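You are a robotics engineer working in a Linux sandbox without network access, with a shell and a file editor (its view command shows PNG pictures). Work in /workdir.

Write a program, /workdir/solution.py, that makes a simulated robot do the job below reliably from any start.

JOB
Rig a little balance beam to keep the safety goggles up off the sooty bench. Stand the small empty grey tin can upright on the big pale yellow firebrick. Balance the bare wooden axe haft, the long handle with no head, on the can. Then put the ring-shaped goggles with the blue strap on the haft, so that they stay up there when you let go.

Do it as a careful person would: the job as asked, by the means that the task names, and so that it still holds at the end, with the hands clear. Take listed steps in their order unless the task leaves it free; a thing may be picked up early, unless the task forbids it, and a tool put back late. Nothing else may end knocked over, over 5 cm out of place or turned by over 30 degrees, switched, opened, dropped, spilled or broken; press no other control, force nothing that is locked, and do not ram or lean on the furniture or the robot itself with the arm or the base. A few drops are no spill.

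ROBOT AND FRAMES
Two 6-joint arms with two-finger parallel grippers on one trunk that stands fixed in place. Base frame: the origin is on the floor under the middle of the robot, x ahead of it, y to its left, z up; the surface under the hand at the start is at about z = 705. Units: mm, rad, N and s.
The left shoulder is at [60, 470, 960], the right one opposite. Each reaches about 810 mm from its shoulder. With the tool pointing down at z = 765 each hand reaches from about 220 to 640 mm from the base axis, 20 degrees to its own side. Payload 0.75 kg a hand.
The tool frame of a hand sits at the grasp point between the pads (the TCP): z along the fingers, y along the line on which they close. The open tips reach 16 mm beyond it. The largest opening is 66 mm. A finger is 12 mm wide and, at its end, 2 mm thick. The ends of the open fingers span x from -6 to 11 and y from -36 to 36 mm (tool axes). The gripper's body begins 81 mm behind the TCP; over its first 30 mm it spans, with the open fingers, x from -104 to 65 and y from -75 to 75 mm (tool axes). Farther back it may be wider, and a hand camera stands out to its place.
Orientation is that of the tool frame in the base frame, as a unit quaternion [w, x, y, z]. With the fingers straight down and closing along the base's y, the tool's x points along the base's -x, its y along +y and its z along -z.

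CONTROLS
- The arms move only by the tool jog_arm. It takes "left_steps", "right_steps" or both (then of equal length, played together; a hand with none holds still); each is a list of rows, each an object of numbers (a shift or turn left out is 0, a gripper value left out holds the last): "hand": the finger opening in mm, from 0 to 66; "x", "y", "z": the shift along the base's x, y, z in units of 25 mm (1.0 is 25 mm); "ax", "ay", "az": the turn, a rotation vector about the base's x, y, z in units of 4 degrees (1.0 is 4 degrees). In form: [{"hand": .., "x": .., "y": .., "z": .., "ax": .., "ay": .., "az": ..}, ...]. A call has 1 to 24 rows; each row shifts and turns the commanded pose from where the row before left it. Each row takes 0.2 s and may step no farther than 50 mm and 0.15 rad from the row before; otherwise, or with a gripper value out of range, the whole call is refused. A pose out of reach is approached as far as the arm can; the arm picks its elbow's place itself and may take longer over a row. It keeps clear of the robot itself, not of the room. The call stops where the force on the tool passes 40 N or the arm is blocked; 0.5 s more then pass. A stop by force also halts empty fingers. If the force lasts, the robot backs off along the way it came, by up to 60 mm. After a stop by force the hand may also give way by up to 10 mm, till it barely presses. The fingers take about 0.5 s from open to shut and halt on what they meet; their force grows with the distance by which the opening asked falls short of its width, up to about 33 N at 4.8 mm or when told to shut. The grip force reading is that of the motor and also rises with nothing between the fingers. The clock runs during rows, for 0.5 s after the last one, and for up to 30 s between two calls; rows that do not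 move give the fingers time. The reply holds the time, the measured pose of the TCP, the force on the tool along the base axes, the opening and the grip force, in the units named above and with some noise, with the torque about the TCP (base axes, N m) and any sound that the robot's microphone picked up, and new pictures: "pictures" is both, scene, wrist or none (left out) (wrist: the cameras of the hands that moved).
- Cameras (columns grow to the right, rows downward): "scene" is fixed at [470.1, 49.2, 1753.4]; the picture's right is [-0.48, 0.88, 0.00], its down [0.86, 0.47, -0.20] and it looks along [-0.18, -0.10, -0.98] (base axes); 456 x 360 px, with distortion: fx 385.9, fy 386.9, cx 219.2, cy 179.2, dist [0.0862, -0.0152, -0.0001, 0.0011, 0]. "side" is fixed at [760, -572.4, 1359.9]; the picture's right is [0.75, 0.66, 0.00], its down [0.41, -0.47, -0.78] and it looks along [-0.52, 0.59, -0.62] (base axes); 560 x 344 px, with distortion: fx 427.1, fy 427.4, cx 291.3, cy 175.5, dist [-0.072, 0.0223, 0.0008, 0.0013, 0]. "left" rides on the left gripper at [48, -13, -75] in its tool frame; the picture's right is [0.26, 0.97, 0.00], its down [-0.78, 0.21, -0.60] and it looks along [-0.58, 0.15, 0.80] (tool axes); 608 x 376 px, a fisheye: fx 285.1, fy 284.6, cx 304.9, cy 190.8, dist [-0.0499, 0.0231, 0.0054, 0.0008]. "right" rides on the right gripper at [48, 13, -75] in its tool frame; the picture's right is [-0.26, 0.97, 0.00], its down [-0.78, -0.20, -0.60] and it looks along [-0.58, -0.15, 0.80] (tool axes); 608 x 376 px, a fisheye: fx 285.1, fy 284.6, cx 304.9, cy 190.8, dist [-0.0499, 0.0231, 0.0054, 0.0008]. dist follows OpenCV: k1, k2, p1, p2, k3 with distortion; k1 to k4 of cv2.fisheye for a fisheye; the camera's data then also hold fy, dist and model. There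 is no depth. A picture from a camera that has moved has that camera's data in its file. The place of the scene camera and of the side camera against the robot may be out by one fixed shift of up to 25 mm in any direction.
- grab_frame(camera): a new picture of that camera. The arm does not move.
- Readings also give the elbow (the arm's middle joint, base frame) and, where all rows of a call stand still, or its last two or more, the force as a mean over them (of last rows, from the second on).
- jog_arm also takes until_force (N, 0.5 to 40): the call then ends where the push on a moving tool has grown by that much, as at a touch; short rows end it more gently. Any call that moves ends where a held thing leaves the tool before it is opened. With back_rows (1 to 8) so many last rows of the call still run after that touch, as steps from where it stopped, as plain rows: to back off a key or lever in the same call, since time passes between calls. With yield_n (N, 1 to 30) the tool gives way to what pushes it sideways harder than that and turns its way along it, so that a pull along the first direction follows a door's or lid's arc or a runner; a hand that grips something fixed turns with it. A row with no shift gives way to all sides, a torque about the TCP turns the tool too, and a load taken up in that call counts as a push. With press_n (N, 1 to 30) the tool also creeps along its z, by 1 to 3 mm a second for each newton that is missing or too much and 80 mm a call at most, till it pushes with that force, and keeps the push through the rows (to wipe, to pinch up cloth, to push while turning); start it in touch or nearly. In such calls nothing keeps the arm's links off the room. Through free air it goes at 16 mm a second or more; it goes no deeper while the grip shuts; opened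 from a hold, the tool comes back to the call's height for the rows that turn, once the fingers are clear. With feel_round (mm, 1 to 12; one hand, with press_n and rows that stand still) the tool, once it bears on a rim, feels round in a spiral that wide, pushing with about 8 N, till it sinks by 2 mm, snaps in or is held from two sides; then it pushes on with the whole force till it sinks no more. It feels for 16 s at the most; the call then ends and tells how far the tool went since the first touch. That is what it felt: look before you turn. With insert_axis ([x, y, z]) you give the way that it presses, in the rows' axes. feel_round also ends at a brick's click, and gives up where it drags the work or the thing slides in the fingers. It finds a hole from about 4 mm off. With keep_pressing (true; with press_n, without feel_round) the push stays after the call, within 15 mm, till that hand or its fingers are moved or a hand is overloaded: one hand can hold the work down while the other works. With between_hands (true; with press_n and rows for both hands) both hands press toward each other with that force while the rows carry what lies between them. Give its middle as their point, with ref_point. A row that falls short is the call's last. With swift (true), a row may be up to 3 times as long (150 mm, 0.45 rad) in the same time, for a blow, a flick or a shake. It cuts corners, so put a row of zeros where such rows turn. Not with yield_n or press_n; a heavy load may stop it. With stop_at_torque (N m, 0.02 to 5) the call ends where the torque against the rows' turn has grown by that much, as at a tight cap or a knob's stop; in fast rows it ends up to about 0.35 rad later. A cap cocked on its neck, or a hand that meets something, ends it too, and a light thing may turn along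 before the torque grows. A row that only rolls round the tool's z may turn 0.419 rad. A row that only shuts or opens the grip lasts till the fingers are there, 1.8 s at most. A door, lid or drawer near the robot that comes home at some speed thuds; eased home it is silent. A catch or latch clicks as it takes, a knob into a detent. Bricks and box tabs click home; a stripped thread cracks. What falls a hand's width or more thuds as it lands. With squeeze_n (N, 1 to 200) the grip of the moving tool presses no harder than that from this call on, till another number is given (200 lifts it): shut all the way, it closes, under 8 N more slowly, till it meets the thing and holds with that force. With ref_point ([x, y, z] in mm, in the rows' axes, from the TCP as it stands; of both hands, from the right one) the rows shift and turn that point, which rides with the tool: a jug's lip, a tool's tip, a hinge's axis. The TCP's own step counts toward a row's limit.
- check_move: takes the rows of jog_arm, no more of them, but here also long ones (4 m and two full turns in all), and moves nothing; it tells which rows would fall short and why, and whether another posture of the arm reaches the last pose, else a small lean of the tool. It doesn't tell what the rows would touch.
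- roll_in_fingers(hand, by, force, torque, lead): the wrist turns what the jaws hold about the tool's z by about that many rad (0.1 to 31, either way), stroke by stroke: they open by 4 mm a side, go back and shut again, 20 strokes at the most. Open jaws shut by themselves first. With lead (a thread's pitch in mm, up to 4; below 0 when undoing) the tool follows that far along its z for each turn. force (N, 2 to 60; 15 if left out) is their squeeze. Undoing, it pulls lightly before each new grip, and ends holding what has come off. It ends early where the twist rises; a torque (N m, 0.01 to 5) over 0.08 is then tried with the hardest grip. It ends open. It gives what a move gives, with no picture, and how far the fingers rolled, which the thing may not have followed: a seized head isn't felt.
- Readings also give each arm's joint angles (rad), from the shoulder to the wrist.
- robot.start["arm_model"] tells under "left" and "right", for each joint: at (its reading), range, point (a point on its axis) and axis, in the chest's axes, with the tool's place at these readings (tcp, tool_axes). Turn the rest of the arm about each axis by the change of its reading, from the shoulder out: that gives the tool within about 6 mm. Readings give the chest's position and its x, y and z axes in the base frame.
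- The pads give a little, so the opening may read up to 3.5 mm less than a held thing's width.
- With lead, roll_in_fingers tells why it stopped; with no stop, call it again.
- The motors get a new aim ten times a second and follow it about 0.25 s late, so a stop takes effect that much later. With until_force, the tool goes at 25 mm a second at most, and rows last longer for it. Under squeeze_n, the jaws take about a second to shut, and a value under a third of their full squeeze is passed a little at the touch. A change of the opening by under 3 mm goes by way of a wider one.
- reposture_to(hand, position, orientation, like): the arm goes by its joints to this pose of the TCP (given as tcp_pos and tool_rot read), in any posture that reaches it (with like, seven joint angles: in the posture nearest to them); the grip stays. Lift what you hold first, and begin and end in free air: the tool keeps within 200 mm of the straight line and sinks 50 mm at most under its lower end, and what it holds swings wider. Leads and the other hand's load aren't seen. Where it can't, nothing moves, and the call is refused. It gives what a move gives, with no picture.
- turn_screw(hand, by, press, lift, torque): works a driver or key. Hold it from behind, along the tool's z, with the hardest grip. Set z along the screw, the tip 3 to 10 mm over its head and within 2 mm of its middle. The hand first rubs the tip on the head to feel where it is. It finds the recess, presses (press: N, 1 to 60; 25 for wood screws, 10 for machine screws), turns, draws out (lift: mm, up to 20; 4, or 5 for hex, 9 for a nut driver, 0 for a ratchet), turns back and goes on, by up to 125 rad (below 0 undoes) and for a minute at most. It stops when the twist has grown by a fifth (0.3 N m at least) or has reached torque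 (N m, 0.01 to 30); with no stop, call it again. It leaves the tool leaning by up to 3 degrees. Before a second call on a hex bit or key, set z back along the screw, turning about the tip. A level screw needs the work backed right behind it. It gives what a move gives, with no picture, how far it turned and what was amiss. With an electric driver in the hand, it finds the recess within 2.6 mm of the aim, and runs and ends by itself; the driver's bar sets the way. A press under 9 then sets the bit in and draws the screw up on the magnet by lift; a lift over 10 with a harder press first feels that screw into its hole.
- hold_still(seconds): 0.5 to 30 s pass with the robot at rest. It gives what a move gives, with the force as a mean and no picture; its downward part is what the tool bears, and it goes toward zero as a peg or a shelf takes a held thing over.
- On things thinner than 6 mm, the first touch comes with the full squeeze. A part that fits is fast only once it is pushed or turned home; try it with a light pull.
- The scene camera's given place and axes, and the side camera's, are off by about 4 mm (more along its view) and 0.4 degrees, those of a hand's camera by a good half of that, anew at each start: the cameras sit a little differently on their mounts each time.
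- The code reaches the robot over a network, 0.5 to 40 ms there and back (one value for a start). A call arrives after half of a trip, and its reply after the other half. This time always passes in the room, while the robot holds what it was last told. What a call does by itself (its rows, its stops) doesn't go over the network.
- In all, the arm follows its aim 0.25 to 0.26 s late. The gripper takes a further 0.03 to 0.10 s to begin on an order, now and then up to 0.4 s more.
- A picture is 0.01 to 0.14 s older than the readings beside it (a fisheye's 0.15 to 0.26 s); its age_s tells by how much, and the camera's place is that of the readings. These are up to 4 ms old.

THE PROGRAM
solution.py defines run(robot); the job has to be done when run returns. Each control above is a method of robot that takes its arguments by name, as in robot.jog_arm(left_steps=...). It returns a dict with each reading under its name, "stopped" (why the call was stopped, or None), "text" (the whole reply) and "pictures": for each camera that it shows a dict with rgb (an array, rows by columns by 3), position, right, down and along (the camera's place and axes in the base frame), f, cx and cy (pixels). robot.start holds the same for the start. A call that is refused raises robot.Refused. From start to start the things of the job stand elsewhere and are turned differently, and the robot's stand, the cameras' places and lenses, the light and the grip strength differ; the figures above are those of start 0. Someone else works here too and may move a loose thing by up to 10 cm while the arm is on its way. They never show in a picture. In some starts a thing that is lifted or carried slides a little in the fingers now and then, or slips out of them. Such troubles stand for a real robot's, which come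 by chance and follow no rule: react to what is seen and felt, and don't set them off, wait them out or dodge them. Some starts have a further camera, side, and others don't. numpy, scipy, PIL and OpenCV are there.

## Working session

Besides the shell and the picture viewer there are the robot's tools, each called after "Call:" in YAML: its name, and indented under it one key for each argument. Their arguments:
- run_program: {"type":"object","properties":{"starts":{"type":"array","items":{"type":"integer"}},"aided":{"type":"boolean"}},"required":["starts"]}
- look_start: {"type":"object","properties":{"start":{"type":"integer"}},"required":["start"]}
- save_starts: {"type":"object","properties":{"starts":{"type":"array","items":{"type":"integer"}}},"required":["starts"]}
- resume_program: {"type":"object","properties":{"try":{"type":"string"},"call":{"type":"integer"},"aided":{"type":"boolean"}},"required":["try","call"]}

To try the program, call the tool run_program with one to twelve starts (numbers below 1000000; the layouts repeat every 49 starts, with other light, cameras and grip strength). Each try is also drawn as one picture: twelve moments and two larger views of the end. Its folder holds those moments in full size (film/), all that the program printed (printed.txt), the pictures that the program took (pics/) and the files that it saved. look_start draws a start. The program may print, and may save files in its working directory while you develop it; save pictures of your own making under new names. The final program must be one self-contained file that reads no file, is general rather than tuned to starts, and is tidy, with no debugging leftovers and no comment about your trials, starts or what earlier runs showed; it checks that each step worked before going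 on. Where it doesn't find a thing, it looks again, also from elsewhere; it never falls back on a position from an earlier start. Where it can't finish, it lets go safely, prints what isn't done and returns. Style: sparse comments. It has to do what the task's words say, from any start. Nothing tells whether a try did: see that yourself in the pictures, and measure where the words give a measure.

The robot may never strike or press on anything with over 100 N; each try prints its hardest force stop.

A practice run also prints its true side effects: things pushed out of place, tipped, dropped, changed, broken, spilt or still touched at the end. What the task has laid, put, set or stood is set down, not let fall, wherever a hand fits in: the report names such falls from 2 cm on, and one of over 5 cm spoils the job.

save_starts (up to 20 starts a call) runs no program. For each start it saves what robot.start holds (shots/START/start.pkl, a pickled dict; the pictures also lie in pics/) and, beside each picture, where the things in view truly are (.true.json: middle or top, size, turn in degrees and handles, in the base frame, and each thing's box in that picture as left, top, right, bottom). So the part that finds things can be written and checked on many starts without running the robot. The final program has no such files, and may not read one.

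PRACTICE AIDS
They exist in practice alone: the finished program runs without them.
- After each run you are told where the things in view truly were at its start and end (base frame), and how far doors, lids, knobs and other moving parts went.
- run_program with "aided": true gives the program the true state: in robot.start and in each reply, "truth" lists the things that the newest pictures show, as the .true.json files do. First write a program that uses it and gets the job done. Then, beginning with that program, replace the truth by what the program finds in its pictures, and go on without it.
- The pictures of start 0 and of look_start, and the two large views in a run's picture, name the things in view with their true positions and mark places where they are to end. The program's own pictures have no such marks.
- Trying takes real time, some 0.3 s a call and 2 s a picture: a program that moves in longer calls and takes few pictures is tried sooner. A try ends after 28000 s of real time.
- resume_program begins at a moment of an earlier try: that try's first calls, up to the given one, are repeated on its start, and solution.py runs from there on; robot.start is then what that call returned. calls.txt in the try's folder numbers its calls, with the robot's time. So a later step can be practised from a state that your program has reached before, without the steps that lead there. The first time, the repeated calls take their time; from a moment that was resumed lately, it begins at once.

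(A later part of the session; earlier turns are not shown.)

```bash
cd /workdir && cat src/a_*.py src/c_*.py
```

```text
"""Stand the can on the firebrick, balance the axe haft on it and set the goggles on the haft.

The things are found by fitting their outlines to the pictures. The same fit calibrates the
arms and cameras as the job goes on. Units: mm and rad, base frame.
"""
import collections
import contextlib
import functools
import itertools
import math

import cv2
import numpy as np
from scipy.interpolate import CubicSpline
from scipy.spatial import cKDTree
from scipy.spatial.transform import Rotation

BENCH = 705.0
TOOL_ROW = 630.0
BRICK = np.array([230.0, 114.0, 64.0])
CAN_RADIUS, CAN_HEIGHT = 45.0, 120.0
HAFT_HALF, HAFT_HEIGHT = 230.0, 22.0
YELLOW, GREY, WHITE, BLUE = range(4)
SIDES = {'left': 1, 'right': -1}
UP = np.array([0.0, 0.0, 1.0])
DEG = np.pi / 180


class Trouble(Exception):
    """A step did not work out."""


class NotFound(Trouble):
    """A thing is nowhere to be seen."""


# ---------------------------------------------------------------- geometry

def rot(v):
    return cv2.Rodrigues(np.asarray(v, float))[0]


def rotvec(R):
    return Rotation.from_matrix(R).as_rotvec()


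def wrap(a):
    return (a + np.pi) % (2 * np.pi) - np.pi


def flat(angle):
    return np.array([np.cos(angle), np.sin(angle), 0.0])


def bearing(v):
    return np.arctan2(v[1], v[0])


def lever(p):
    """Takes a twist about p to the same twist about the origin."""
    M = np.eye(6)
    M[:3, 3:] = np.cross(np.eye(3), p)
    return M


class Pose:
    def __init__(self, p=(0, 0, 0), R=np.eye(3)):
        self.p, self.R = np.array(p, float), np.array(R, float)

    def __matmul__(self, other):
        return Pose(self(other.p), self.R @ other.R)

    def __call__(self, points):
        return np.asarray(points, float) @ self.R.T + self.p

    def inv(self):
        return Pose(-self.p @ self.R, self.R.T)

    def shifted(self, d):
        return Pose(self.p + d, self.R)

    def nudged(self, twist):
        return Pose(self.p + twist[:3], rot(twist[3:]) @ self.R)

    def twist_to(self, other):
        return np.r_[other.p - self.p, rotvec(other.R @ self.R.T)]

    def tilt(self):
        return np.arccos(np.clip(self.R[2, 2], -1, 1))

    def yaw(self):
        return bearing(self.R[:, 0])


def level(p, yaw=0.0):
    return Pose(p, rot(yaw * UP))


def hand_pose(p, heading, lean):
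    """Fingers down and leaning toward the heading; they close level, across it."""
    return Pose(p, rot(heading * UP) @ rot([0, -lean, 0]) @ np.diag([-1.0, 1.0, -1.0]))


def heading_of(hand):
    return bearing(hand.R[:, 1]) - np.pi / 2


def pick(image, uv):
    i = np.rint(uv).astype(int)
    return image[np.clip(i[..., 1], 0, image.shape[0] - 1), np.clip(i[..., 0], 0, image.shape[1] - 1)]


def sample(image, uv):
    uv = uv.astype(np.float32)
    return cv2.remap(image, uv[..., 0], uv[..., 1], cv2.INTER_LINEAR, borderMode=cv2.BORDER_REPLICATE)


def sigmoid(x):
    return 1 / (1 + np.exp(-np.clip(x, -30, 30)))


# ---------------------------------------------------------------- shapes

class Mesh:
    """Quads from (grid of points, colour, closed) parts."""

    def __init__(self, *parts):
        points, faces, colours = [], [], []
        for grid, colour, closed in parts:
            index = np.arange(grid[..., 0].size).reshape(grid.shape[:2]) + sum(map(len, points))
            if closed:
                index = np.c_[index, index[:, 0]]
            quads = np.dstack([index[:-1, :-1], index[1:, :-1], index[1:, 1:], index[:-1, 1:]]).reshape(-1, 4)
            points.append(grid.reshape(-1, 3))
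            faces.append(quads)
            colours += [colour] * len(quads)
        self.points, self.faces, self.colours = np.vstack(points), np.vstack(faces), np.array(colours)
        beside = {}
        for i, face in enumerate(self.faces):
            for ends in zip(face, np.roll(face, 1)):
                beside.setdefault(tuple(sorted(ends)), []).append(i)
        self.edges = np.array(list(beside))
        self.beside = np.array([(f[0], f[-1]) for f in beside.values()])
        quads = self.points[self.faces]
        self.middles = quads.mean(1)
        self.normals = np.cross(quads[:, 2] - quads[:, 0], quads[:, 3] - quads[:, 1])

    def depth(self, picture, pose):
        """Distance per pixel; the pose is in the camera's frame."""
        image = np.full(picture.blind.shape, np.inf, np.float32)
        uv = np.rint(picture.project(pose(self.points)) * 16).astype(np.int32)
        middles = pose(self.middles)
        far = np.linalg.norm(middles, axis=1)
        for i in np.argsort(-far):
            if middles[i, 2] > 0:
                cv2.fillConvexPoly(image, uv[self.faces[i]], float(far[i]), shift=4)
        return image

    def outline(self, picture, pose):
        """Points on the outline, their outward directions in the picture, and their colours."""
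        uv = picture.project(pose(self.points))
        cover = np.zeros(2 * np.array(picture.blind.shape), np.uint8)
        for quad in np.rint((2 * uv + 0.5) * 16).astype(np.int32)[self.faces[pose(self.middles)[:, 2] > 0]]:
            cv2.fillConvexPoly(cover, quad, 1, shift=4)
        front = np.sum(self.normals * (pose.inv().p - self.middles), 1) > 0
        a, b = self.beside.T
        edge = np.flatnonzero((a == b) | (front[a] != front[b]))
        run = uv[self.edges[edge, 1]] - uv[self.edges[edge, 0]]
        length = np.hypot(*run.T) + 1e-9
        ends = np.cumsum(length)
        at = np.arange(0, ends[-1], np.clip(ends[-1] / 250, 2, 6))
        j = np.searchsorted(ends, at)
        edge, part = edge[j], ((ends[j] - at) / length[j])[:, None]
        X = self.points[self.edges[edge, 0]] * part + self.points[self.edges[edge, 1]] * (1 - part)
        u, n = picture.project(pose(X)), (run[j] / length[j, None])[:, ::-1] * [1, -1]
        ahead, behind = pick(cover, 2 * (u + 1.2 * n) + 0.5), pick(cover, 2 * (u - 1.2 * n) + 0.5)
        inward = np.sum((picture.project(pose(0.99 * X + 0.01 * self.middles[a[edge]])) - u) * n, 1) > 0
        n[np.where(ahead == behind, inward, ahead > behind)] *= -1
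        keep = (ahead + behind < 2) & (pose(X)[:, 2] > 0)
        return X[keep], n[keep], self.colours[a[edge]][keep]


def circle(count):
    a = np.linspace(0, 2 * np.pi, count, endpoint=False)
    return np.c_[np.cos(a), np.sin(a)]


def stack(ring, layers):
    return np.array([np.c_[ring * scale, np.full(len(ring), z)] for scale, z in layers])


def brick_mesh(whole):
    corners = np.array([[1, 1], [-1, 1], [-1, -1], [1, -1], [1, 1]]) * BRICK[:2] / 2
    ring = np.vstack([np.linspace(a, b, 8, endpoint=False) for a, b in zip(corners, corners[1:])])
    top = [(scale, BRICK[2]) for scale in (1, 0.75, 0.5, 0.25, 0.001)]
    return Mesh((stack(ring, [(1, 0), (1, 21), (1, 42)] * whole + top), YELLOW, True))


def can_mesh():
    wall = [(1, z) for z in np.linspace(0, CAN_HEIGHT, 7)]
    return Mesh((stack(CAN_RADIUS * circle(40), [(0.001, 0), *wall, (0.5, CAN_HEIGHT), (0.001, CAN_HEIGHT)]), GREY, True))


def haft_mesh():
    x = np.r_[-HAFT_HALF, np.linspace(-HAFT_HALF, HAFT_HALF, 24), HAFT_HALF]
    width = np.interp(np.abs(x), [40, 120, 190, 215, 230], [15.2, 16, 17.3, 17.2, 15.5])
    height = np.interp(np.abs(x), [40, 190, 215, 230], [10.5, 11.5, 11.3, 9.5])
    width[[0, -1]] = height[[0, -1]] = 0.01
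    ring = circle(20)
    return Mesh((np.array([np.c_[np.full(20, a), w * ring[:, 0], 11.3 + h * ring[:, 1]]
                           for a, w, h in zip(x, width, height)]), YELLOW, True))


def goggles_mesh():
    """The frame lies toward -y, its nose notch down; the strap sinks toward +y."""
    half = np.array([(0, 75.2), (24.5, 74.8), (49, 72), (66.5, 64.3), (75, 50), (75, 33.5), (69.5, 16.5),
                     (56, 5.5), (40.5, 3.4), (27, 11), (14.5, 18.8), (0, 22.3)])
    loop = np.vstack([half, half[-2::-1] * [-1, 1]])
    x, z = CubicSpline(np.arange(len(loop)), loop, bc_type='periodic')(np.arange(0, len(loop) - 1, 0.5)).T
    frame = np.array([np.c_[x, 0.0056 * x * x + y, z] for y in (-80.3, -59.8, -39.3)])
    half = np.array([(76.5, -6.2, 27), (80.8, 18.4, 22), (75.7, 41.4, 14.8), (58.2, 62, 6.2), (32.4, 74.3, 1), (0, 77.8, 0)])
    arc = np.vstack([half, half[-2::-1] * [-1, 1, 1]])
    arc = CubicSpline(np.arange(len(arc)), arc)(np.linspace(0, len(arc) - 1, 31))
    return Mesh((frame, WHITE, True), (np.array([arc, arc + 20.3 * UP]), BLUE, False))


SOLIDS = {'brick': brick_mesh(True), 'can': can_mesh(), 'haft': haft_mesh(), 'goggles': goggles_mesh()}
# The brick's shaded sides look like the bench, so only its top is traced.
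TRACED = dict(SOLIDS, brick=brick_mesh(False))
THINGS = list(SOLIDS)


def finger_sections(width):
    """Corners of each finger's cross sections from tip to root, in tool axes."""
    sections = [(16, (-4, 10), 3), (-25, (-10, 16), 23), (-45, (-14, 24), 42), (-81, (-22, 27), 44)]
    return np.array([[[(x, side * (width / 2 + y), z) for x in xs for y in (0, thick)]
                      for z, xs, thick in sections] for side in (-1, 1)], float)


def finger_points(width, count=6):
    sections = finger_sections(width)
    return np.linspace(sections[:, :-1], sections[:, 1:], count, axis=2)


BODY_POINTS = np.array([*itertools.product((-34, 0, 34), np.linspace(-75, 75, 9), (-81, -111)),
                        *itertools.product(np.linspace(-104, 65, 9), (-30, 0, 30), (-81, -111))])
BALL = np.array([np.divide(v, np.linalg.norm(v)) for v in itertools.product((-1, 0, 1), repeat=3) if any(v)])


@functools.lru_cache(None)
def hand_points(width):
    return np.vstack([finger_points(width).reshape(-1, 3), BODY_POINTS])


# ---------------------------------------------------------------- arms

class Arm:
    """Kinematics and latest readings of one arm."""
    JOINTS = [0, 1, 3, 4, 5, 6]
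    PLAY = np.array([6, 20, 8, 8, 6, 8]) / 1000

    def __init__(self, side, start):
        model = {key: np.array(value) for key, value in start['arm_model'][side].items()}
        chest = Pose(start['chest position'], np.array(start['chest axes']).T)
        self.side, self.sign = side, SIDES[side]
        self.zero, self.limits = model['at'][self.JOINTS], model['range'][self.JOINTS]
        self.pivots, self.axes = chest(model['point'][self.JOINTS]), model['axis'][self.JOINTS] @ chest.R.T
        self.axes /= np.linalg.norm(self.axes, axis=1, keepdims=True)
        self.tip = Pose(chest(model['tcp']), Rotation.from_matrix(chest.R @ model['tool_axes'].T).as_matrix())
        self.shoulder = self.pivots[1]
        self.upper, self.fore, self.hand = np.linalg.norm(np.diff([*self.pivots[[1, 2, 4]], self.tip.p], axis=0), axis=1)
        self.lead, self.play = np.zeros(6), self.PLAY
        self.take(start)

    def take(self, reply):
        w, x, y, z = reply[self.side + '_tool_rot']
        self.read = Pose(reply[self.side + '_tcp_pos'], Rotation.from_quat([x, y, z, w]).as_matrix())
        self.q = self.solve(self.read, np.array(reply[self.side + '_joint angles'])[self.JOINTS])[0]
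        self.width = float(reply[self.side + '_grip_width'])
        self.force = np.array(reply[self.side + '_contact_force'])

    def learn_play(self, meant, moved):
        """Friction lets each joint trail its aim by some play, which shows in small corrections."""
        way = np.sign(meant) * (np.abs(meant) > 0.002) * (np.abs(self.lead) >= self.play)
        change = np.clip(0.4 * way * (meant - moved), -0.3 * self.play, 0.003)
        self.play = np.clip(self.play + change, self.PLAY / 3, self.PLAY * 2)
        self.lead = np.where(way, way * self.play, np.clip(self.lead + meant - moved, -self.play, self.play))

    def chain(self, q):
        """The tool's pose, the joints' places and the Jacobian at the TCP."""
        link, pivots, axes = Pose(), [], []
        for pivot, axis, angle in zip(self.pivots, self.axes, q - self.zero):
            pivots.append(link(pivot))
            axes.append(link.R @ axis)
            turn = rot(axis * angle)
            link = link @ Pose(pivot - turn @ pivot, turn)
        tool, pivots, axes = link @ self.tip, np.array(pivots), np.array(axes)
        return tool, pivots, np.vstack([np.cross(axes, tool.p - pivots).T, axes.T])

    def solve(self, goal, q):
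        """Joint angles for a pose, from a guess, and how far they miss it."""
        scale = np.repeat([1.0, 200.0], 3)
        for _ in range(30):
            tool, _, J = self.chain(q)
            miss, J = tool.twist_to(goal) * scale, J * scale[:, None]
            if np.linalg.norm(miss) < 0.02:
                break
            step = np.linalg.solve(J.T @ J + 25 * np.eye(6), J.T @ miss)
            q = q + step * min(1, 0.3 / np.abs(step).max())
        return q, np.linalg.norm(miss)

    def posture(self, hand):
        """The span from shoulder to wrist, and the forearm's axes."""
        span = hand.p - self.hand * hand.R[:, 2] - self.shoulder
        far, out = math.hypot(*span), math.atan2(span[1], span[0])
        fold = min(1, (self.fore ** 2 + far ** 2 - self.upper ** 2) / (2 * self.fore * far))
        pitch = math.acos(span[2] / far) + math.acos(max(fold, -1))
        a, b, c, d = math.cos(out), math.sin(out), math.cos(pitch), math.sin(pitch)
        return span, np.array([[a * c, -b, a * d], [b * c, a, b * d], [-d, 0, c]])

    def room(self, hand):
        """The least margin, about in mm, to full stretch and to awkward wrist postures."""
        span, forearm = self.posture(hand)
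        far, (x, y, z) = math.hypot(*span), (forearm.T @ hand.R).tolist()
        swivel, bend, roll = math.atan2(y[2], x[2]), math.atan2(math.hypot(x[2], y[2]), z[2]), math.atan2(z[1], -z[0])
        return min(self.upper + self.fore - far, 2 * (far - 230),
                   400 * min(bend - 0.17, 2.1 - bend, 2.1 - abs(swivel), 2.9 - abs(roll)))

    def points(self, hand, width):
        """Points on the hand, wrist and forearm."""
        span, forearm = self.posture(hand)
        links = np.vstack([hand(np.outer([-135, -165], UP)), self.shoulder + span - np.outer(range(0, 250, 40), forearm[:, 2])])
        return np.vstack([hand(hand_points(round(width))), (links[:, None] + 40 * BALL).reshape(-1, 3)])
```

```bash
cd /workdir && cat src/e_*.py
```

```text
# ---------------------------------------------------------------- moving and looking

# Rounded boxes round each obstacle: middle y, half length, half width, corner radius, height.
BOUNDS = {'brick': [(0, 115, 57, 0, 64)], 'can': [(0, 0, 0, 45, 120)], 'haft': [(0, 230, 17, 0, 23)],
          'goggles': [(0, 30, 25, 53, 50), (-50, 36, 0, 31, 76)],
          'bench': [(0, 900, 1200, 0, 100)], 'trunk': [(0, 200, 600, 0, 230)],
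          'tools': [(0, 300, 900, 0, 40)], 'anvil': [(0, 200, 900, 0, 230)], 'vice': [(0, 150, 140, 0, 130)]}
FAST, CARRY, SLOW = 36, 20, 6


def gaps(points, obstacles):
    least = np.full(len(obstacles), np.inf)
    for i, (name, pose) in enumerate(obstacles.items()):
        P = pose.inv()(points)
        for middle, length, width, radius, height in BOUNDS[name]:
            out = np.hypot(*np.maximum(np.abs(P[:, :2] - [0, middle]) - [length, width], 0).T) - radius
            up = np.abs(P[:, 2] - height / 2) - height / 2
            out = np.where(out == 0, -np.inf, out)
            least[i] = min(least[i], np.min(np.where((out > 0) & (up > 0), np.hypot(out, up), np.maximum(out, up))))
    return least


def clearance(points, obstacles):
    return gaps(points, obstacles).min(initial=np.inf)


def stand_off(hand, distance):
    """The hand drawn back from its grip: steeply at first, then along the fingers."""
    steep = UP - hand.R[:, 2]
    return hand.shifted(min(distance, 40) * steep / np.linalg.norm(steep) - max(distance - 40, 0) * hand.R[:, 2])


class Rig:
    """Moves the hands in true coordinates and keeps the world up to date."""

    def __init__(self, robot):
        self.robot = robot
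        self.arms = {side: Arm(side, robot.start) for side in SIDES}
        self.world = World(self.arms)
        self.fixed_cameras = [name for name in robot.start['pictures'] if name not in SIDES]
        self.bench_colours, self.grip_width = {}, 0
        for name, data in robot.start['pictures'].items():
            self.develop(name, data)

    def develop(self, camera, data):
        picture = Picture(camera, data, self.arms.get(camera), self.bench_colours.get(camera))
        self.bench_colours[camera] = picture.bench_colour
        return picture

    def picture(self, camera):
        return self.develop(camera, self.robot.grab_frame(camera=camera)['pictures'][camera])

    def load(self, side):
        return next((name for name, holder in self.world.holder.items() if holder == side), None)

    def obstacles(self):
        things = {name: self.world.pose(name) for name in self.world.base if not self.world.holder[name]}
        beyond = max(0, things['brick'].p[0] - 525) if 'brick' in things else 0
        return dict(things, bench=level([0, 0, BENCH - 100]), trunk=level([15, 0, BENCH]), vice=level([250, 760, BENCH]),
                    tools=level([905 + beyond, 0, BENCH]), anvil=level([890 + beyond, 0, BENCH]))

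    def jog(self, side, rows, **options):
        """Gives whether all the rows ran."""
        for i in range(0, len(rows), 24):
            reply = self.robot.jog_arm(**{side + '_steps': rows[i:i + 24]}, **options)
            for arm in self.arms.values():
                arm.take(reply)
            self.world.arms_moved()
            if reply['stopped']:
                self.arms[side].lead = np.zeros(6)
            load = self.load(side)
            if load and self.arms[side].width < 0.3 * self.grip_width:
                self.world.lose(load)
                raise Trouble(f'{load} slipped out of the fingers')
            if reply['stopped']:
                return False
        return True

    def fingers(self, side, width, steps=1):
        for _ in range(3):
            widths = np.linspace(self.arms[side].width, width, steps + 1)[1:].clip(0, 66)
            if self.jog(side, [{'hand': float(w)} for w in widths] + [{}] * 3):
                return

    def follow(self, side, poses):
        """Gives whether the hand went all the way."""
        arm, rows = self.arms[side], []
        q = start = arm.q
        aim = arm.chain(q + arm.lead)[0]
        for pose in poses:
            goal = self.world.joints_for(side, pose, q)
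            lead, arm.lead = arm.lead, np.clip(arm.lead + 12 * (goal - q), -arm.play, arm.play)
            q, last, aim = goal, aim, arm.chain(goal + arm.lead)[0]
            twist = last.twist_to(aim)
            parts = int(max(np.linalg.norm(twist[:3]) / 48, np.linalg.norm(twist[3:]) / 0.145, np.abs(arm.lead - lead).max() / 0.03)) + 1
            row = twist / parts / np.repeat([25, 4 * DEG], 3)
            rows += [dict(zip(('x', 'y', 'z', 'ax', 'ay', 'az'), row.tolist()))] * parts
        done = self.jog(side, rows + [{}])
        if done and len(poses) == 1 and np.abs(q - start).max() < 0.08:
            arm.learn_play(q - start, arm.q - start)
        return done

    def line(self, side, a, b, step):
        """Poses from a to b, eased at both ends, turning the way that the wrist can."""
        headings = []
        for pose in a, b:
            out = bearing(self.arms[side].posture(pose)[0])
            headings.append(out + wrap(heading_of(pose) - out))
        turn = headings[1] - headings[0] if np.sum(a.R * b.R) < 2.7 else 0
        rest = rotvec(rot(-turn * UP) @ b.R @ a.R.T)
        count = int(1.3 * max(np.linalg.norm(b.p - a.p), 280 * np.hypot(turn, np.linalg.norm(rest))) / step) + 1
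        pace = np.minimum(np.minimum(np.arange(count), np.arange(count)[::-1]) + 1, 3)
        return [Pose(a.p + t * (b.p - a.p), rot(t * turn * UP) @ rot(t * rest) @ a.R) for t in np.cumsum(pace) / pace.sum()]

    def move(self, side, goal, step=SLOW, within=None):
        """A straight move. Near full stretch the joints' friction alone can stop it."""
        if within and self.arms[side].room(goal) < 5:
            raise Trouble(f'out of reach for the {side} hand')
        for tries in range(1, 4):
            if self.follow(side, self.line(side, self.world.hand(side), goal, step / tries)):
                return within and self.settle(side, goal, within)
        raise Trouble(f'{side} arm held up')

    def settle(self, side, goal, within):
        for tries in range(5):
            twist = self.world.hand(side).twist_to(goal)
            miss = max(np.linalg.norm(twist[:3]), 70 * np.linalg.norm(twist[3:]))
            if miss < within:
                return
            if tries > 1 and miss > 12:
                raise Trouble(f'{side} arm held up')
            self.follow(side, self.line(side, self.world.hand(side), goal, 10))

    def route(self, side, a, b):
        """The corners of the shortest clear way from a to b, and its margin."""
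        arm, obstacles, load = self.arms[side], self.obstacles(), self.load(side)
        carried = (a.inv() @ self.world.pose(load))(SOLIDS[load].points) if load else np.empty((0, 3))

        def free(pose):
            return gaps(np.vstack([arm.points(pose, arm.width), pose(carried)]), obstacles)

        ends = [(pose, free(pose), arm.room(pose)) for pose in (a, b)]

        @functools.lru_cache(None)
        def margin(start, stop):
            least = 0
            for pose in self.line(side, start, stop, 20):
                wanted = np.min([gap + 0.2 * np.linalg.norm((pose.p - end.p)[:2]) for end, gap, _ in ends], 0)
                easy, have = min(40, *(0.6 * room for *_, room in ends)), free(pose) + 3
                least = min(least, np.min(have - wanted.clip(None, 28)), 16 * (arm.room(pose) - easy) / max(easy, 10))
                if load:
                    # A load may slide down in the fingers, so give it more room where there is some.
                    least = min(least, np.min(have - wanted.clip(None, 55)) / 8)
                if least < -30:
                    break
            return round(least)

        def exits(end):
            inward = flat(bearing(arm.shoulder - end.p))
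            return [end] + [end.shifted(d * way) for d in (45, 90, 170) for way in (inward, flat(arm.sign * np.pi / 2))]

        @functools.lru_cache(None)
        def over(pose, z):
            return Pose([*pose.p[:2], z], pose.R) if z > pose.p[2] + 1 else pose

        top, ways = max(a.p[2], b.p[2]), [[a, b]]
        for z, near, far in itertools.product(np.arange(top, max(top, 1070) + 1, 25), exits(a), exits(b)):
            ways.append(list(dict.fromkeys([a, near, over(near, z), over(far, z), far, b])))

        def length(way):
            off_bench = max(0, 320 - min(pose(carried.mean(0))[0] for pose in way)) if load else 0
            return sum(np.linalg.norm(p.p - q.p) + 30 for p, q in zip(way, way[1:])) + 3 * off_bench

        best = (-np.inf, None)
        for way in sorted(ways, key=length):
            least = 0
            for leg in zip(way, way[1:]):
                if least > best[0]:
                    least = min(least, margin(*leg))
            if least > best[0]:
                best = least, way
            if least == 0:
                break
        return best

    def travel(self, side, goal, go_on=None):
        """Gives whether the hand got there. With go_on, it halts at each corner to ask that."""
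        for tries in range(1, 4):
            margin, way = self.route(side, self.world.hand(side), goal)
            if margin < -18:
                raise Trouble(f'no clear way for the {side} hand')
            step = (CARRY if self.load(side) else FAST) / tries
            legs = [self.line(side, *leg, step) for leg in zip(way, way[1:])]
            for i, poses in enumerate(legs if go_on else [sum(legs, [])]):
                if i and not go_on():
                    return False
                if not self.follow(side, poses):
                    break
            else:
                return True
        raise Trouble(f'{side} arm held up')

    def park(self, side):
        goal = hand_pose([300, 480 * SIDES[side], 1080], 0, 0)
        if np.linalg.norm(self.world.hand(side).p - goal.p) > 40:
            self.travel(side, goal)
```

```bash
cd /workdir && cat src/g_*.py
```

```text
# ---------------------------------------------------------------- the job

def lowest(name, pose):
    return pose(SOLIDS[name].points)[:, 2].min()


def resting(name, tilt):
    pose = Pose(R=rot([tilt * DEG, 0, 0]))
    return pose.shifted((BENCH - lowest(name, pose)) * UP)


TILTS = {'brick': (0,), 'can': (0, 90), 'haft': (0,), 'goggles': (0, 206, 90)}


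class Job(Rig):

    def __init__(self, robot):
        super().__init__(robot)
        self.handled, self.placed = set(), {'brick'}
        self.origin = self.way_back = self.opening = self.under = None
        self.failed = []

    def look(self, *cameras):
        """Update from these cameras. Gives the things seen and the things missing from their place."""
        world, seen, missing = self.world, set(), set()
        for name in world.base:
            world.loosen(name, spread(0.8, 0.8) if world.holder[name] else spread([0.3, 0.3, 0.05], [0.02, 0.02, 0.15]))
        for camera in cameras:
            here, gone = world.observe(self.picture(camera))
            seen.update(here)
            missing.update(gone)
        return seen, missing - seen

    def search(self, name):
        """A thing that has been handled may have fallen: it may lie on its side or on something else."""
        pictures = [self.picture(camera) for camera in (*self.fixed_cameras, *SIDES)]
        if name not in self.handled:
            return self.world.search(pictures, name, [level(BENCH * UP)], spread([25, 25, 0.5], [0.4, 0.4, 10]))
        rests = [resting(name, tilt).shifted(lift * UP) for tilt in TILTS[name] for lift in (0, 55)]
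        under = SUPPORT[name]
        if under != 'brick' and self.in_place(under):
            rests.append(level((self.world.pose(under).p[2] + HEIGHTS[under]) * UP))
        return self.world.search(pictures, name, rests, spread(22, 10))

    def find(self, name):
        """Search with the arms parked, then with the hand cameras from over the bench."""
        if self.search(name):
            return
        for side, sign in SIDES.items():
            for y in (480, 260, 60):
                self.travel(side, hand_pose([330, sign * y, 1030], 0, -10 * DEG))
                if self.search(name):
                    return self.park(side)
            self.park(side)
        raise NotFound(f'{name} not found')

    def find_mouth(self, pictures):
        """A can on its side has the same outline either way round, but only its closed end is evenly lit."""
        world, views = self.world, []
        ends = world.pose('can'), world.pose('can') @ Pose(CAN_HEIGHT * UP, rot([np.pi, 0, 0]))
        for picture, (i, end) in itertools.product(pictures, enumerate(ends)):
            disc = end(stack(circle(12), [(radius, CAN_HEIGHT) for radius in (10, 20, 30)]))
            camera = world.camera(picture)[0]
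            uv, eye = picture.project(camera.inv()(disc)), camera.p - end(CAN_HEIGHT * UP)
            far = np.linalg.norm(eye)
            if not pick(picture.blind, uv).any() and pick(world.fronts(picture, ['can'])['can'], uv).min() > far:
                uneven = sample(picture.tones, uv)[..., 0].std() > 0.05
                views.append((picture.focal[0] * (eye @ end.R[:, 2]) / far ** 2, i if uneven else 1 - i))
        if max(views + [(0.04, 0)])[1]:
            world.put('can', ends[1], spread(4, 3))

    def survey(self):
        for side in SIDES:
            self.park(side)
        cameras = [*self.fixed_cameras, *SIDES]
        for name in self.look(*cameras)[1] if self.world.base else ():
            self.world.lose(name)
        unknown = [name for name in THINGS if name not in self.world.base]
        for name in unknown:
            self.find(name)
        if unknown:
            self.look(*cameras)
        if self.world.pose('can').tilt() > 45 * DEG:
            self.find_mouth([self.picture(camera) for camera in cameras])

    def in_place(self, name):
        """Whether a thing, and all under it, has been set down where it belongs and still rests there."""
        if name not in self.world.base or name not in self.placed:
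            return False
        if name == 'brick' or not self.in_place(SUPPORT[name]):
            return name == 'brick'
        pose = self.world.pose(name)
        x, y, z = np.abs(self.world.pose(SUPPORT[name]).inv()(pose.p) - HEIGHTS[SUPPORT[name]] * UP)
        if name == 'can':
            return x < 80 and y < 22 and z < 10 and pose.tilt() < 10 * DEG
        if name == 'haft':
            return np.hypot(x, y) < 25 and z < 10
        return x < 70 and y < 25 and z < 30 and pose.tilt() < 30 * DEG

    def pick_up(self, name, pick):
        world, side, grip = self.world, pick.side, pick.grip
        planned = self.obstacles()

        def aim(back):
            return spun(world.pose(name), pick.spin) @ stand_off(grip.pose, back)

        self.fingers(side, grip.opening)
        self.travel(side, aim(100))
        for back, cameras in (45, self.fixed_cameras), (0, ()), (0, ()):
            if name not in self.look(side, *cameras)[0]:
                world.lose(name)
                raise Trouble(f'{name} not at the expected place')
            for other in world.base:
                if np.linalg.norm(world.pose(other).p - planned[other].p) > 25:
                    raise Trouble(f'{other} moved')
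            self.move(side, aim(back), 10, within=1.5)
        self.origin, self.opening = world.pose(name), grip.opening
        self.grasp(name, side, grip.width, 25)
        if name not in self.look(side, *self.fixed_cameras)[0]:
            raise Trouble(f'{name} not seen in the hand')

    def grasp(self, name, side, width, lift):
        world = self.world
        self.handled.add(name)
        self.placed.discard(name)
        self.fingers(side, 0)
        self.grip_width = self.arms[side].width
        if not 0.4 * width < self.grip_width < width + 10:
            self.fingers(side, self.opening)
            world.lose(name)
            raise Trouble(f'{name} missed by the fingers')
        world.put(name, world.pose(name), spread(2, 3), side)
        self.way_back = self.origin @ self.held(side)
        self.look(side)
        self.move(side, world.hand(side).shifted(lift * UP), 8)
        world.loosen(name, spread(2, 3))

    def check_load(self, name, *cameras):
        """Look at the held thing and at what it is to go on."""
        (seen, missing), under = self.look(*cameras), self.under
        if name not in seen:
            raise Trouble(f'{name} not seen in the hand')
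        if under in missing and len(cameras) > 1:
            self.world.lose(under)
            self.search(under)
        if under and not self.in_place(under):
            raise Trouble(f'{under} out of place')

    def watch(self, busy):
        """Bring the idle hand's camera to look along the haft. Gives the hands that then look on."""
        side, = set(SIDES) - {busy}
        arm, haft, hand = self.arms[side], self.world.pose('haft'), self.world.hand(busy)
        inward = haft.yaw() + np.pi * (arm.sign * haft.R[1, 0] > 0)
        taken = cKDTree(np.vstack([self.arms[busy].points(stand_off(hand.shifted(-35 * UP), back), 66) for back in (0, 50, 100)]))
        for back, turn, lean in itertools.product((180, 215), (0, 0.3, -0.3, 0.6, -0.6), (45 * DEG, 55 * DEG, 35 * DEG)):
            pose = hand_pose(haft.p - back * flat(inward + turn) + 88 * UP, inward + turn, lean)
            if arm.room(pose) > 30 and taken.query(arm.points(pose, 66))[0].min() > 30:
                if self.route(side, self.world.hand(side), pose)[0] > -8:
                    self.fingers(side, 66)
                    self.travel(side, pose)
                    return [side, busy]
        return [busy, *self.fixed_cameras]

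    def held(self, side):
        """The hand's pose in the frame of what it holds."""
        return self.world.pose(self.load(side)).inv() @ self.world.hand(side)

    def carry(self, name, side, choice):
        """Bring the load over its place. Gives a function for that place as it is then known."""
        def goal():
            return spun(goal_on(name, self.obstacles(), choice), spin)

        def steady():
            before = self.held(side).inv()
            self.world.loosen(name, spread(2, 2))
            return name in self.look(side)[0] and apart(name, before, self.held(side).inv()) < 8

        for _ in range(6):
            spin = Planner(self.arms).put(name, side, self.held(side), goal_on(name, self.obstacles(), choice))[1]
            above = goal().shifted(35 * UP) @ self.held(side)
            if self.arms[side].room(above) < 10:
                raise Trouble(f'place for the {name} out of reach')
            arrived = self.travel(side, above, steady)
            self.world.loosen(name, spread(2, 2))
            self.check_load(name, side, *self.fixed_cameras)
            if arrived and np.linalg.norm((goal().shifted(35 * UP) @ self.held(side)).p - above.p) < 25:
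                return goal
        raise Trouble(f'{name} not steady in the fingers')

    def lower(self, name, side, goal, cameras):
        """Bring the load down to its place. Gives the load's pose in the frame of that place."""
        for height in 13, 7, 0:
            self.move(side, goal().shifted(height * UP) @ self.held(side), SLOW if height else 3, within=height and 1.5)
            if not height and self.under == 'haft':
                self.world.loosen('haft', spread([1, 1, 0], [0, 0, 1]))
            self.check_load(name, *cameras)
        return goal().inv() @ self.world.pose(name)

    def set_down(self, name, side, goal):
        for _ in range(5):
            if np.linalg.norm(self.lower(name, side, goal, [side]).p) < 8:
                break
        self.world.put(name, goal(), spread([4, 4, 0.3], 3 if name == 'goggles' else [0.15, 0.15, 3]))
        self.let_go(side)
        self.look(side)

    def seat_goggles(self, side, goal):
        """Set the goggles on the haft; if they roll to one side, take them up again and aim to the other."""
        world, cameras, trim = self.world, self.watch(side), np.zeros(3)
        self.check_load('goggles', *cameras, *self.fixed_cameras)
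        for tries_left in range(5, -1, -1):
            miss = self.lower('goggles', side, lambda: goal() @ Pose(trim), cameras)(NOTCH) - NOTCH
            if tries_left > 2 and abs(miss[0]) > 1.6:
                continue
            grip = self.held(side)
            roll = self.ease_grip(side, cameras)
            if abs(roll) < 6 * DEG or not tries_left:
                break
            trim[0] += 1.3 * np.sign(roll)
            hand = world.pose('goggles') @ grip
            if self.arms[side].room(hand) < 25 or hand.R[2, 2] > -0.55:
                hand = Pose(hand.p, world.hand(side).R)
            self.move(side, hand, 4, within=2.5)
            self.grasp('goggles', side, self.grip_width, 14)
            self.check_load('goggles', *cameras)
        self.let_go(side)
        self.look(*cameras)

    def ease_grip(self, side, cameras):
        """Let the goggles sink onto the haft within the open fingers. Gives how far they roll."""
        world = self.world
        world.put('goggles', world.pose('goggles'), spread(2, 5))
        self.jog(side, [{'hand': 0}] + [{}] * 5, squeeze_n=3)
        self.jog(side, [{'hand': min(self.arms[side].width + 3.2, 56)}] + [{}] * 3)
        self.jog(side, [{'hand': 56}, {}, {}], squeeze_n=200)
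        for _ in range(2):
            world.loosen('goggles', spread(1, 3))
            seen = self.look(*cameras)[0]
        if 'goggles' not in seen or world.pose('goggles').tilt() > 30 * DEG:
            world.lose('goggles')
            raise Trouble('goggles off the haft')
        return world.pose('goggles').R[2, 0]

    def let_go(self, side):
        self.fingers(side, self.opening, 5)
        self.move(side, stand_off(self.world.hand(side), 40), 8)
        self.move(side, self.world.hand(side).shifted(40 * UP), 15)

    def put_back(self, name, side):
        """Return the load to where it lay; if it has turned too far in the fingers, the hand goes back as it came."""
        held = self.held(side)
        hand = self.origin @ held
        if self.arms[side].room(hand) < 15 or hand(hand_points(self.opening))[:, 2].min() < BENCH:
            hand = self.way_back.shifted((lowest(name, self.origin) - lowest(name, self.way_back @ held.inv())) * UP)
        self.travel(side, hand.shifted(25 * UP))
        self.move(side, hand.shifted(5 * UP), within=2)
        self.follow(side, [hand])
        self.world.put(name, self.world.pose(name), spread(3, 3))
        self.let_go(side)

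    def recover(self):
        """Put back what is held and draw the hands out of the work."""
        for side in SIDES:
            name, hand = self.load(side), self.world.hand(side)
            if name:
                self.put_back(name, side)
            elif hand.p[2] < 860:
                self.move(side, stand_off(hand, 40), 10)
                self.move(side, self.world.hand(side).shifted((860 - hand.p[2]) * UP), 20)

    def abandon(self, side):
        """Lower what the hand still holds onto whatever lies below, and let go."""
        name = self.load(side)
        if name:
            with contextlib.suppress(Trouble, self.robot.Refused):
                points, obstacles = self.world.pose(name)(SOLIDS[name].points), self.obstacles()
                drop = next((d for d in range(0, 400, 3) if clearance(points - d * UP, obstacles) < 2), 0)
                self.move(side, self.world.hand(side).shifted(-drop * UP), 10)
                self.world.lose(name)
                self.let_go(side)

    def do_step(self, name):
        _, thing, choice, pick = Planner(self.arms, self.failed).best(name, self.obstacles())
        if not pick:
            raise Trouble(f'no way to take the {name}')
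        self.failed.append((pick.side, spun(self.world.pose(thing), pick.spin) @ pick.grip.pose))
        self.under = None if isinstance(choice, Pose) else SUPPORT[thing]
        self.pick_up(thing, pick)
        goal = self.carry(thing, pick.side, choice)
        if self.under == 'haft':
            self.seat_goggles(pick.side, goal)
        else:
            self.set_down(thing, pick.side, goal)
        if self.under:
            self.placed.add(thing)
        self.failed.clear()

    def start_afresh(self):
        """Drop the calibration and find the loose things anew, in case a wrong match has misled the estimates."""
        built = {name: self.world.pose(name) for name in THINGS if self.in_place(name)}
        self.world = World(self.arms)
        for name, pose in built.items():
            self.world.put(name, pose, spread([12, 12, 1], [0.5, 0.5, 3]))

    def left_to_do(self):
        return [name for name in SUPPORT if not self.in_place(name)]


def run(robot):
    job, troubles = Job(robot), 0
    for _ in range(30):
        try:
            job.recover()
            if troubles % 3 == 2:
                job.start_afresh()
            job.survey()
            if not job.left_to_do() or troubles > 7:
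                break
            job.do_step(job.left_to_do()[0])
            troubles = 0
        except (Trouble, robot.Refused) as trouble:
            print('Trouble:', trouble)
            troubles += 5 if isinstance(trouble, NotFound) else 1
            if troubles > 9:
                break
    for side in SIDES:
        job.abandon(side)
    for name in job.left_to_do():
        print(f'Not done: {name} on the {SUPPORT[name]}.')
```

```bash
cd /workdir && cat src/f_*.py
```

```text
# ---------------------------------------------------------------- planning

SUPPORT = dict(zip(THINGS[1:], THINGS))
HEIGHTS = {'brick': BRICK[2], 'can': CAN_HEIGHT - 1, 'haft': HAFT_HEIGHT}
SPINS = {'can': np.arange(0, 360, 15) * DEG, 'haft': (0, np.pi), 'goggles': (0,)}
# The goggles sit with the nose notch astride the haft, over the can's rim, which catches them should they roll.
# They are lowered strap up, so that the strap does not push the haft aside.
NOTCH = np.array([0, -59, 22])
SEAT = Pose([-2, -37, 5.5], rot([10 * DEG, 0, 0])) @ Pose(-NOTCH)
HOPELESS = 40
# Where things may be laid down on the way: x, y and yaw in degrees.
PLACES = {'can': ((350, 480), (-300, -180, 180, 300), (0,)), 'haft': ((330, 380), (-120, 0, 120), (90,)),
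          'goggles': ((400, 500), (-330, 250, 350, 450), range(0, 360, 30))}

Grip = collections.namedtuple('Grip', 'pose width opening cost')
Pick = collections.namedtuple('Pick', 'cost side grip spin')
Plan = collections.namedtuple('Plan', 'cost name choice pick')


def make_grips():
    """Hand poses in each thing's frame: on the can's wall, the haft's middle, the goggles' brow or strap.

    The backward leans serve to right a thing that has fallen over.
    """
    grips = collections.defaultdict(list)
    for degrees in (*range(0, 56, 5), -35, -45, -55):
        lean = degrees * DEG
        cos, sin, cost = np.cos(lean), np.sin(lean), (lean / 0.6) ** 2 + 2 * (lean < 0)
        for side in (-1, 1):
            wall = [3 + 7 * sin, side * (CAN_RADIUS - 2), CAN_HEIGHT - min(13, 25 * cos - 16 * abs(sin) + 1)]
            grips['can'].append(Grip(hand_pose(wall, 0, lean), 3, 42, cost))
            strap = hand_pose([side * 80, 12, 36], np.copysign(np.pi / 2, -lean - 0.01), lean)
            grips['goggles'].append(Grip(strap, 3, 40, cost + 5))
            for opening, extra in ((66, 0), (56, 1)) * (degrees >= 0):
                grips['goggles'].append(Grip(hand_pose([0, -59, 60], (side + 1) * np.pi / 2, lean), 42, opening, cost + extra))
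        if 0 <= degrees <= 45:
            for (opening, extra), back in itertools.product(((56, 0), (42, 1)), (0, 15)):
                middle = [-back, 0, 3.5 + 16 * cos + 8 * sin]
                grips['haft'].append(Grip(hand_pose(middle, 0, lean), 29, opening, 1.44 * cost + extra + back / 20))
    return grips


GRIPS = make_grips()


def spun(pose, angle):
    return pose @ level([0, 0, 0], angle)


def shortage(have, want):
    return 7 * max(0.0, 1 - have / want) ** 2 if have > 0 else HOPELESS - have


def cheapest(plans):
    return min(plans, key=lambda plan: plan.cost, default=Plan(np.inf, None, None, None))


def without(poses, *names):
    return {name: pose for name, pose in poses.items() if name not in names}


def goal_on(name, poses, choice):
    """Where a thing is to go: on the bench, along the brick, turned on the can, or facing one end of the haft."""
    if isinstance(choice, Pose):
        return choice
    support = poses[SUPPORT[name]]
    if name == 'can':
        return level(support([choice, 0, BRICK[2]]))
    if name == 'haft':
        return level(support([0, 0, CAN_HEIGHT - 1]), choice)
    x, y, _ = support([support.inv()(poses['can'].p)[0], 0, HAFT_HEIGHT / 2])
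    return level([x, y, poses['can'].p[2] + HEIGHTS['can'] + HAFT_HEIGHT], support.yaw() + choice) @ SEAT


class Planner:
    """Chooses arms, grips and places so that the steps that are left lie within easy reach."""

    def __init__(self, arms, failed=()):
        self.arms, self.failed = arms, failed

    def strain(self, side, hand, lift):
        arm = self.arms[side]
        return shortage(min(arm.room(hand), arm.room(hand.shifted(lift * UP)) + 5, arm.room(stand_off(hand, 100)) + 30) - 5, 70)

    @functools.lru_cache(None)
    def picks(self, name, pose):
        """The ways to take hold of a thing, crowding aside. With no pose, it is taken to lie handy."""
        found = []
        for side, grip, spin in itertools.product(self.arms, GRIPS[name], SPINS[name]):
            strain = self.strain(side, spun(pose, spin) @ grip.pose, 60) if pose else HOPELESS * (side == 'right' and name == 'goggles')
            if pose:
                axes = (spun(pose, spin) @ grip.pose).R
                strain += 3 * abs(axes[2, 1]) + 3 * sum(side == tried and np.sum(axes * hand.R) > 2.7 for tried, hand in self.failed[1:])
            if strain < HOPELESS:
                found.append(Pick(strain + grip.cost, side, grip, spin))
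        return sorted(found, key=lambda pick: pick.cost)

    def crowding(self, name, pick, poses):
        if name not in poses:
            return 0
        arm, hand = self.arms[pick.side], spun(poses[name], pick.spin) @ pick.grip.pose
        points = np.vstack([arm.points(stand_off(hand, back), pick.grip.opening) for back in (0, 40, 100)])
        if clearance(points, {fixture: poses[fixture] for fixture in ('bench', 'vice')}) < 0:
            return HOPELESS
        others = {other: poses[other] for other in THINGS if other in poses and other != name}
        stack = {other: pose for other, pose in others.items() if pose.p[2] > max(BENCH + 40, poses[name].p[2] - 20)}
        above = np.vstack([points[::3] + lift * UP for lift in (60, 120, 180)])
        return (shortage(clearance(points, others) + 8, 26) + shortage(clearance(points, stack) - 8, 35)
                + 3 * (clearance(above, stack) < 15))

    @functools.lru_cache(None)
    def put(self, name, side, held, goal):
        """The cost and the spin of the best way to bring a held thing to its goal."""
        return min((self.strain(side, spun(goal, spin) @ held, 30), spin) for spin in SPINS[name])

    def step(self, name, poses, goal):
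        """The cost and the pick of the best way to bring a thing to a goal."""
        best = HOPELESS, None
        for pick in self.picks(name, poses.get(name)):
            if pick.cost >= best[0]:
                break
            if name == 'goggles' and goal.p[2] > BENCH + 1 and pick.grip.width < 10:
                continue
            strain, spin = self.put(name, pick.side, pick.grip.pose, goal)
            cost = pick.cost + strain
            if cost < best[0] and goal.p[2] < BENCH + 1:
                cost += self.crowding(name, pick._replace(spin=spin), {**poses, name: goal})
            if cost < best[0]:
                best = min(best, (cost + self.crowding(name, pick, poses), pick), key=lambda option: option[0])
        return best

    def choices(self, name, poses):
        """The choices for goal_on, with their own costs."""
        if name == 'can':
            return [(offset, 1.5 * (offset / 56) ** 2) for offset in np.linspace(-56, 56, 5)]
        if name == 'haft':
            room = poses['anvil'].p[0] - BOUNDS['anvil'][0][1] - 20 - poses['can'].p[0]
            return [(yaw, 0) for yaw in np.arange(45, 136, 7.5) * DEG if HAFT_HALF * abs(np.cos(yaw)) < max(room, 40)]
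        return [(-np.pi / 2, 0), (np.pi / 2, 0)]

    def direct(self, name, poses, choices=None):
        """The plan for this step with the least cost of it and all later ones."""
        plans, later = [], THINGS[THINGS.index(name) + 1:]
        for choice, cost in choices or self.choices(name, poses):
            goal = goal_on(name, poses, choice)
            effort, pick = self.step(name, poses, goal)
            if pick and cost + effort < cheapest(plans).cost:
                if later:
                    after = without(poses, 'goggles') if name == 'can' else poses
                    cost += min(self.direct(later[0], {**after, name: goal}).cost, HOPELESS)
                plans.append(Plan(cost + effort, name, choice, pick))
        return cheapest(plans)

    def free_places(self, name, poses):
        grid = PLACES[name]
        places = [level([x, y, BENCH], yaw * DEG) for x, y, yaw in itertools.product(*grid)]
        others = without(poses, name, 'bench')
        return [place for place in places if clearance(place(SOLIDS[name].points), others) > 18]

    def best(self, name, poses):
        """The direct step, or else a detour that clears the brick or lays a thing where it is easier to take."""
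        for thing in THINGS[:THINGS.index(name):-1]:
            x, y, z = poses['brick'].inv()(poses[thing](SOLIDS[thing].points)).T
            if np.any((abs(x) < BRICK[0] / 2) & (abs(y) < BRICK[1] / 2) & (z > BRICK[2] - 10)):
                steps = [(self.step(thing, poses, place), place) for place in self.free_places(thing, poses)]
                return cheapest(Plan(effort, thing, place, pick) for (effort, pick), place in steps)
        plans = [self.direct(name, poses)]
        for thing in ('goggles', 'haft') if name == 'haft' else [name]:
            if cheapest(plans).cost < (12 if thing == 'can' else 6):
                break
            unhindered = self.direct(name, without(poses, thing))
            choices = [(unhindered.choice, 0)] if thing != name else None
            for place in self.free_places(thing, poses):
                if unhindered.cost + 2.5 >= cheapest(plans).cost:
                    break
                effort, pick = self.step(thing, poses, place)
                if pick:
                    cost = 2 + effort - pick.grip.cost / 2 + self.direct(name, {**poses, thing: place}, choices).cost
                    plans.append(Plan(cost, thing, place, pick))
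        return cheapest(plans)
```

```bash
cd /workdir && cat solution_dev.py | head -120; cat solution_noside.py | tail -20; grep -n "" runs/033_start67/out.txt | sed -n 1,400p | cut -c1-220 | grep -n -i -E "call|trouble|stop" | head -40
```

```text
import sys; sys.path.insert(0,'/workdir')
import traceback
import core, dev
def run(robot):
    sys.stdout=open('out.txt','w')
    robot=dev.Logger(robot);dev.instrument(core,robot)
    try:
        core.run(robot)
        for _ in range(2):
            robot.grab_frame(camera='scene');print('truth',[(n,t['centre'],t['tilt'],t['yaw']) for n,t in robot.truth.items() if n in core.THINGS[1:]])
            robot.hold_still(seconds=10)
    except Exception: print(traceback.format_exc())
    finally:
        robot.save();sys.stdout.close();sys.stdout=sys.__stdout__;print(''.join(l for l in open('out.txt') if l.startswith(('Not','Done','Trace','Trouble')))[-400:])
import sys; sys.path.insert(0,'/workdir')
import traceback
import core, dev
def run(robot):
    sys.stdout=open('out.txt','w')
    robot=dev.Logger(robot);robot.start=dict(robot.start,pictures={k:v for k,v in robot.start['pictures'].items() if k!='side'});robot.log[0]=('start',{},robot.start);dev.instrument(core,robot)
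    try:
        core.run(robot)
        for _ in range(2):
            robot.grab_frame(camera='scene');print('truth',[(n,t['centre'],t['tilt'],t['yaw']) for n,t in robot.truth.items() if n in core.THINGS[1:]])
            robot.hold_still(seconds=10)
    except Exception: print(traceback.format_exc())
    finally:
        robot.save();sys.stdout.close();sys.stdout=sys.__stdout__;print(''.join(l for l in open('out.txt') if l.startswith(('Not','Done','Trace','Trouble')))[-400:])
89:89:STOP stopped in row 2 (right hand): the force on the tool passed its limit at 40 N (the readings are from after the stop); the commanded pose is now the measured one
93:93:STOP stopped in row 2 (right hand): the force on the tool passed its limit at 40 N (the readings are from after the stop); the commanded pose is now the measured one
120:120:Trouble: right arm held up
217:217:Trouble: goggles slipped out of the fingers
```

```bash
cd /workdir && sed -n 66,135p runs/033_start67/calls.txt | cut -c1-200; cat rep.sh
```

```text
66 77.7 s grab_frame
67 78.1 s grab_frame
68 81.2 s jog_arm
69 85.7 s jog_arm
70 85.7 s grab_frame
71 86.0 s grab_frame
72 88.5 s jog_arm
73 89.5 s jog_arm
74 90.4 s jog_arm
75 91.5 s jog_arm
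76 92.5 s jog_arm
77 92.5 s grab_frame
78 94.8 s jog_arm
79 95.9 s jog_arm
80 96.9 s jog_arm
81 97.8 s jog_arm
82 98.8 s jog_arm
83 99.7 s jog_arm
84 99.7 s grab_frame
85 101.5 s jog_arm
86 102.5 s jog_arm
87 103.4 s jog_arm
88 104.3 s jog_arm
89 105.1 s jog_arm
90 106.6 s jog_arm
91 106.7 s grab_frame
92 109.7 s jog_arm
93 109.7 s grab_frame
94 110.8 s grab_frame
95 115.6 s jog_arm
96 115.6 s grab_frame
97 121.6 s jog_arm
98 121.7 s grab_frame
99 123.8 s jog_arm
100 123.8 s grab_frame
101 124.4 s grab_frame
102 126.5 s jog_arm
103 127.6 s jog_arm
104 128.8 s jog_arm
105 134.7 s jog_arm
106 137.5 s jog_arm
107 140.0 s jog_arm
108 141.2 s jog_arm
109 142.1 s jog_arm
110 143.2 s jog_arm
111 144.2 s jog_arm
112 145.1 s jog_arm
113 146.2 s jog_arm
114 149.4 s jog_arm
115 151.7 s jog_arm
116 153.3 s jog_arm
117 157.9 s jog_arm
118 157.9 s grab_frame
119 158.3 s grab_frame
120 158.7 s grab_frame
121 161.4 s jog_arm
122 166.5 s jog_arm
123 166.5 s grab_frame
124 167.1 s grab_frame
125 169.6 s jog_arm
126 170.5 s jog_arm
127 170.5 s grab_frame
128 173.0 s jog_arm
129 173.9 s jog_arm
130 173.9 s grab_frame
131 176.5 s jog_arm
132 177.7 s jog_arm
133 179.2 s jog_arm
134 179.2 s grab_frame
135 182.3 s jog_arm
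for d in runs/$1*; do echo "# $d"; grep -E '^(Trouble|STOP|REFIT|Not|Trace|SIT|SEARCH)' $d/out.txt | awk '/^SEARCH/{n++; if(n<=4 && $4=="True") next} {print}' | cut -c1-${2:-170}; tail -1 $d/out.txt | cut -c1-220; done
```

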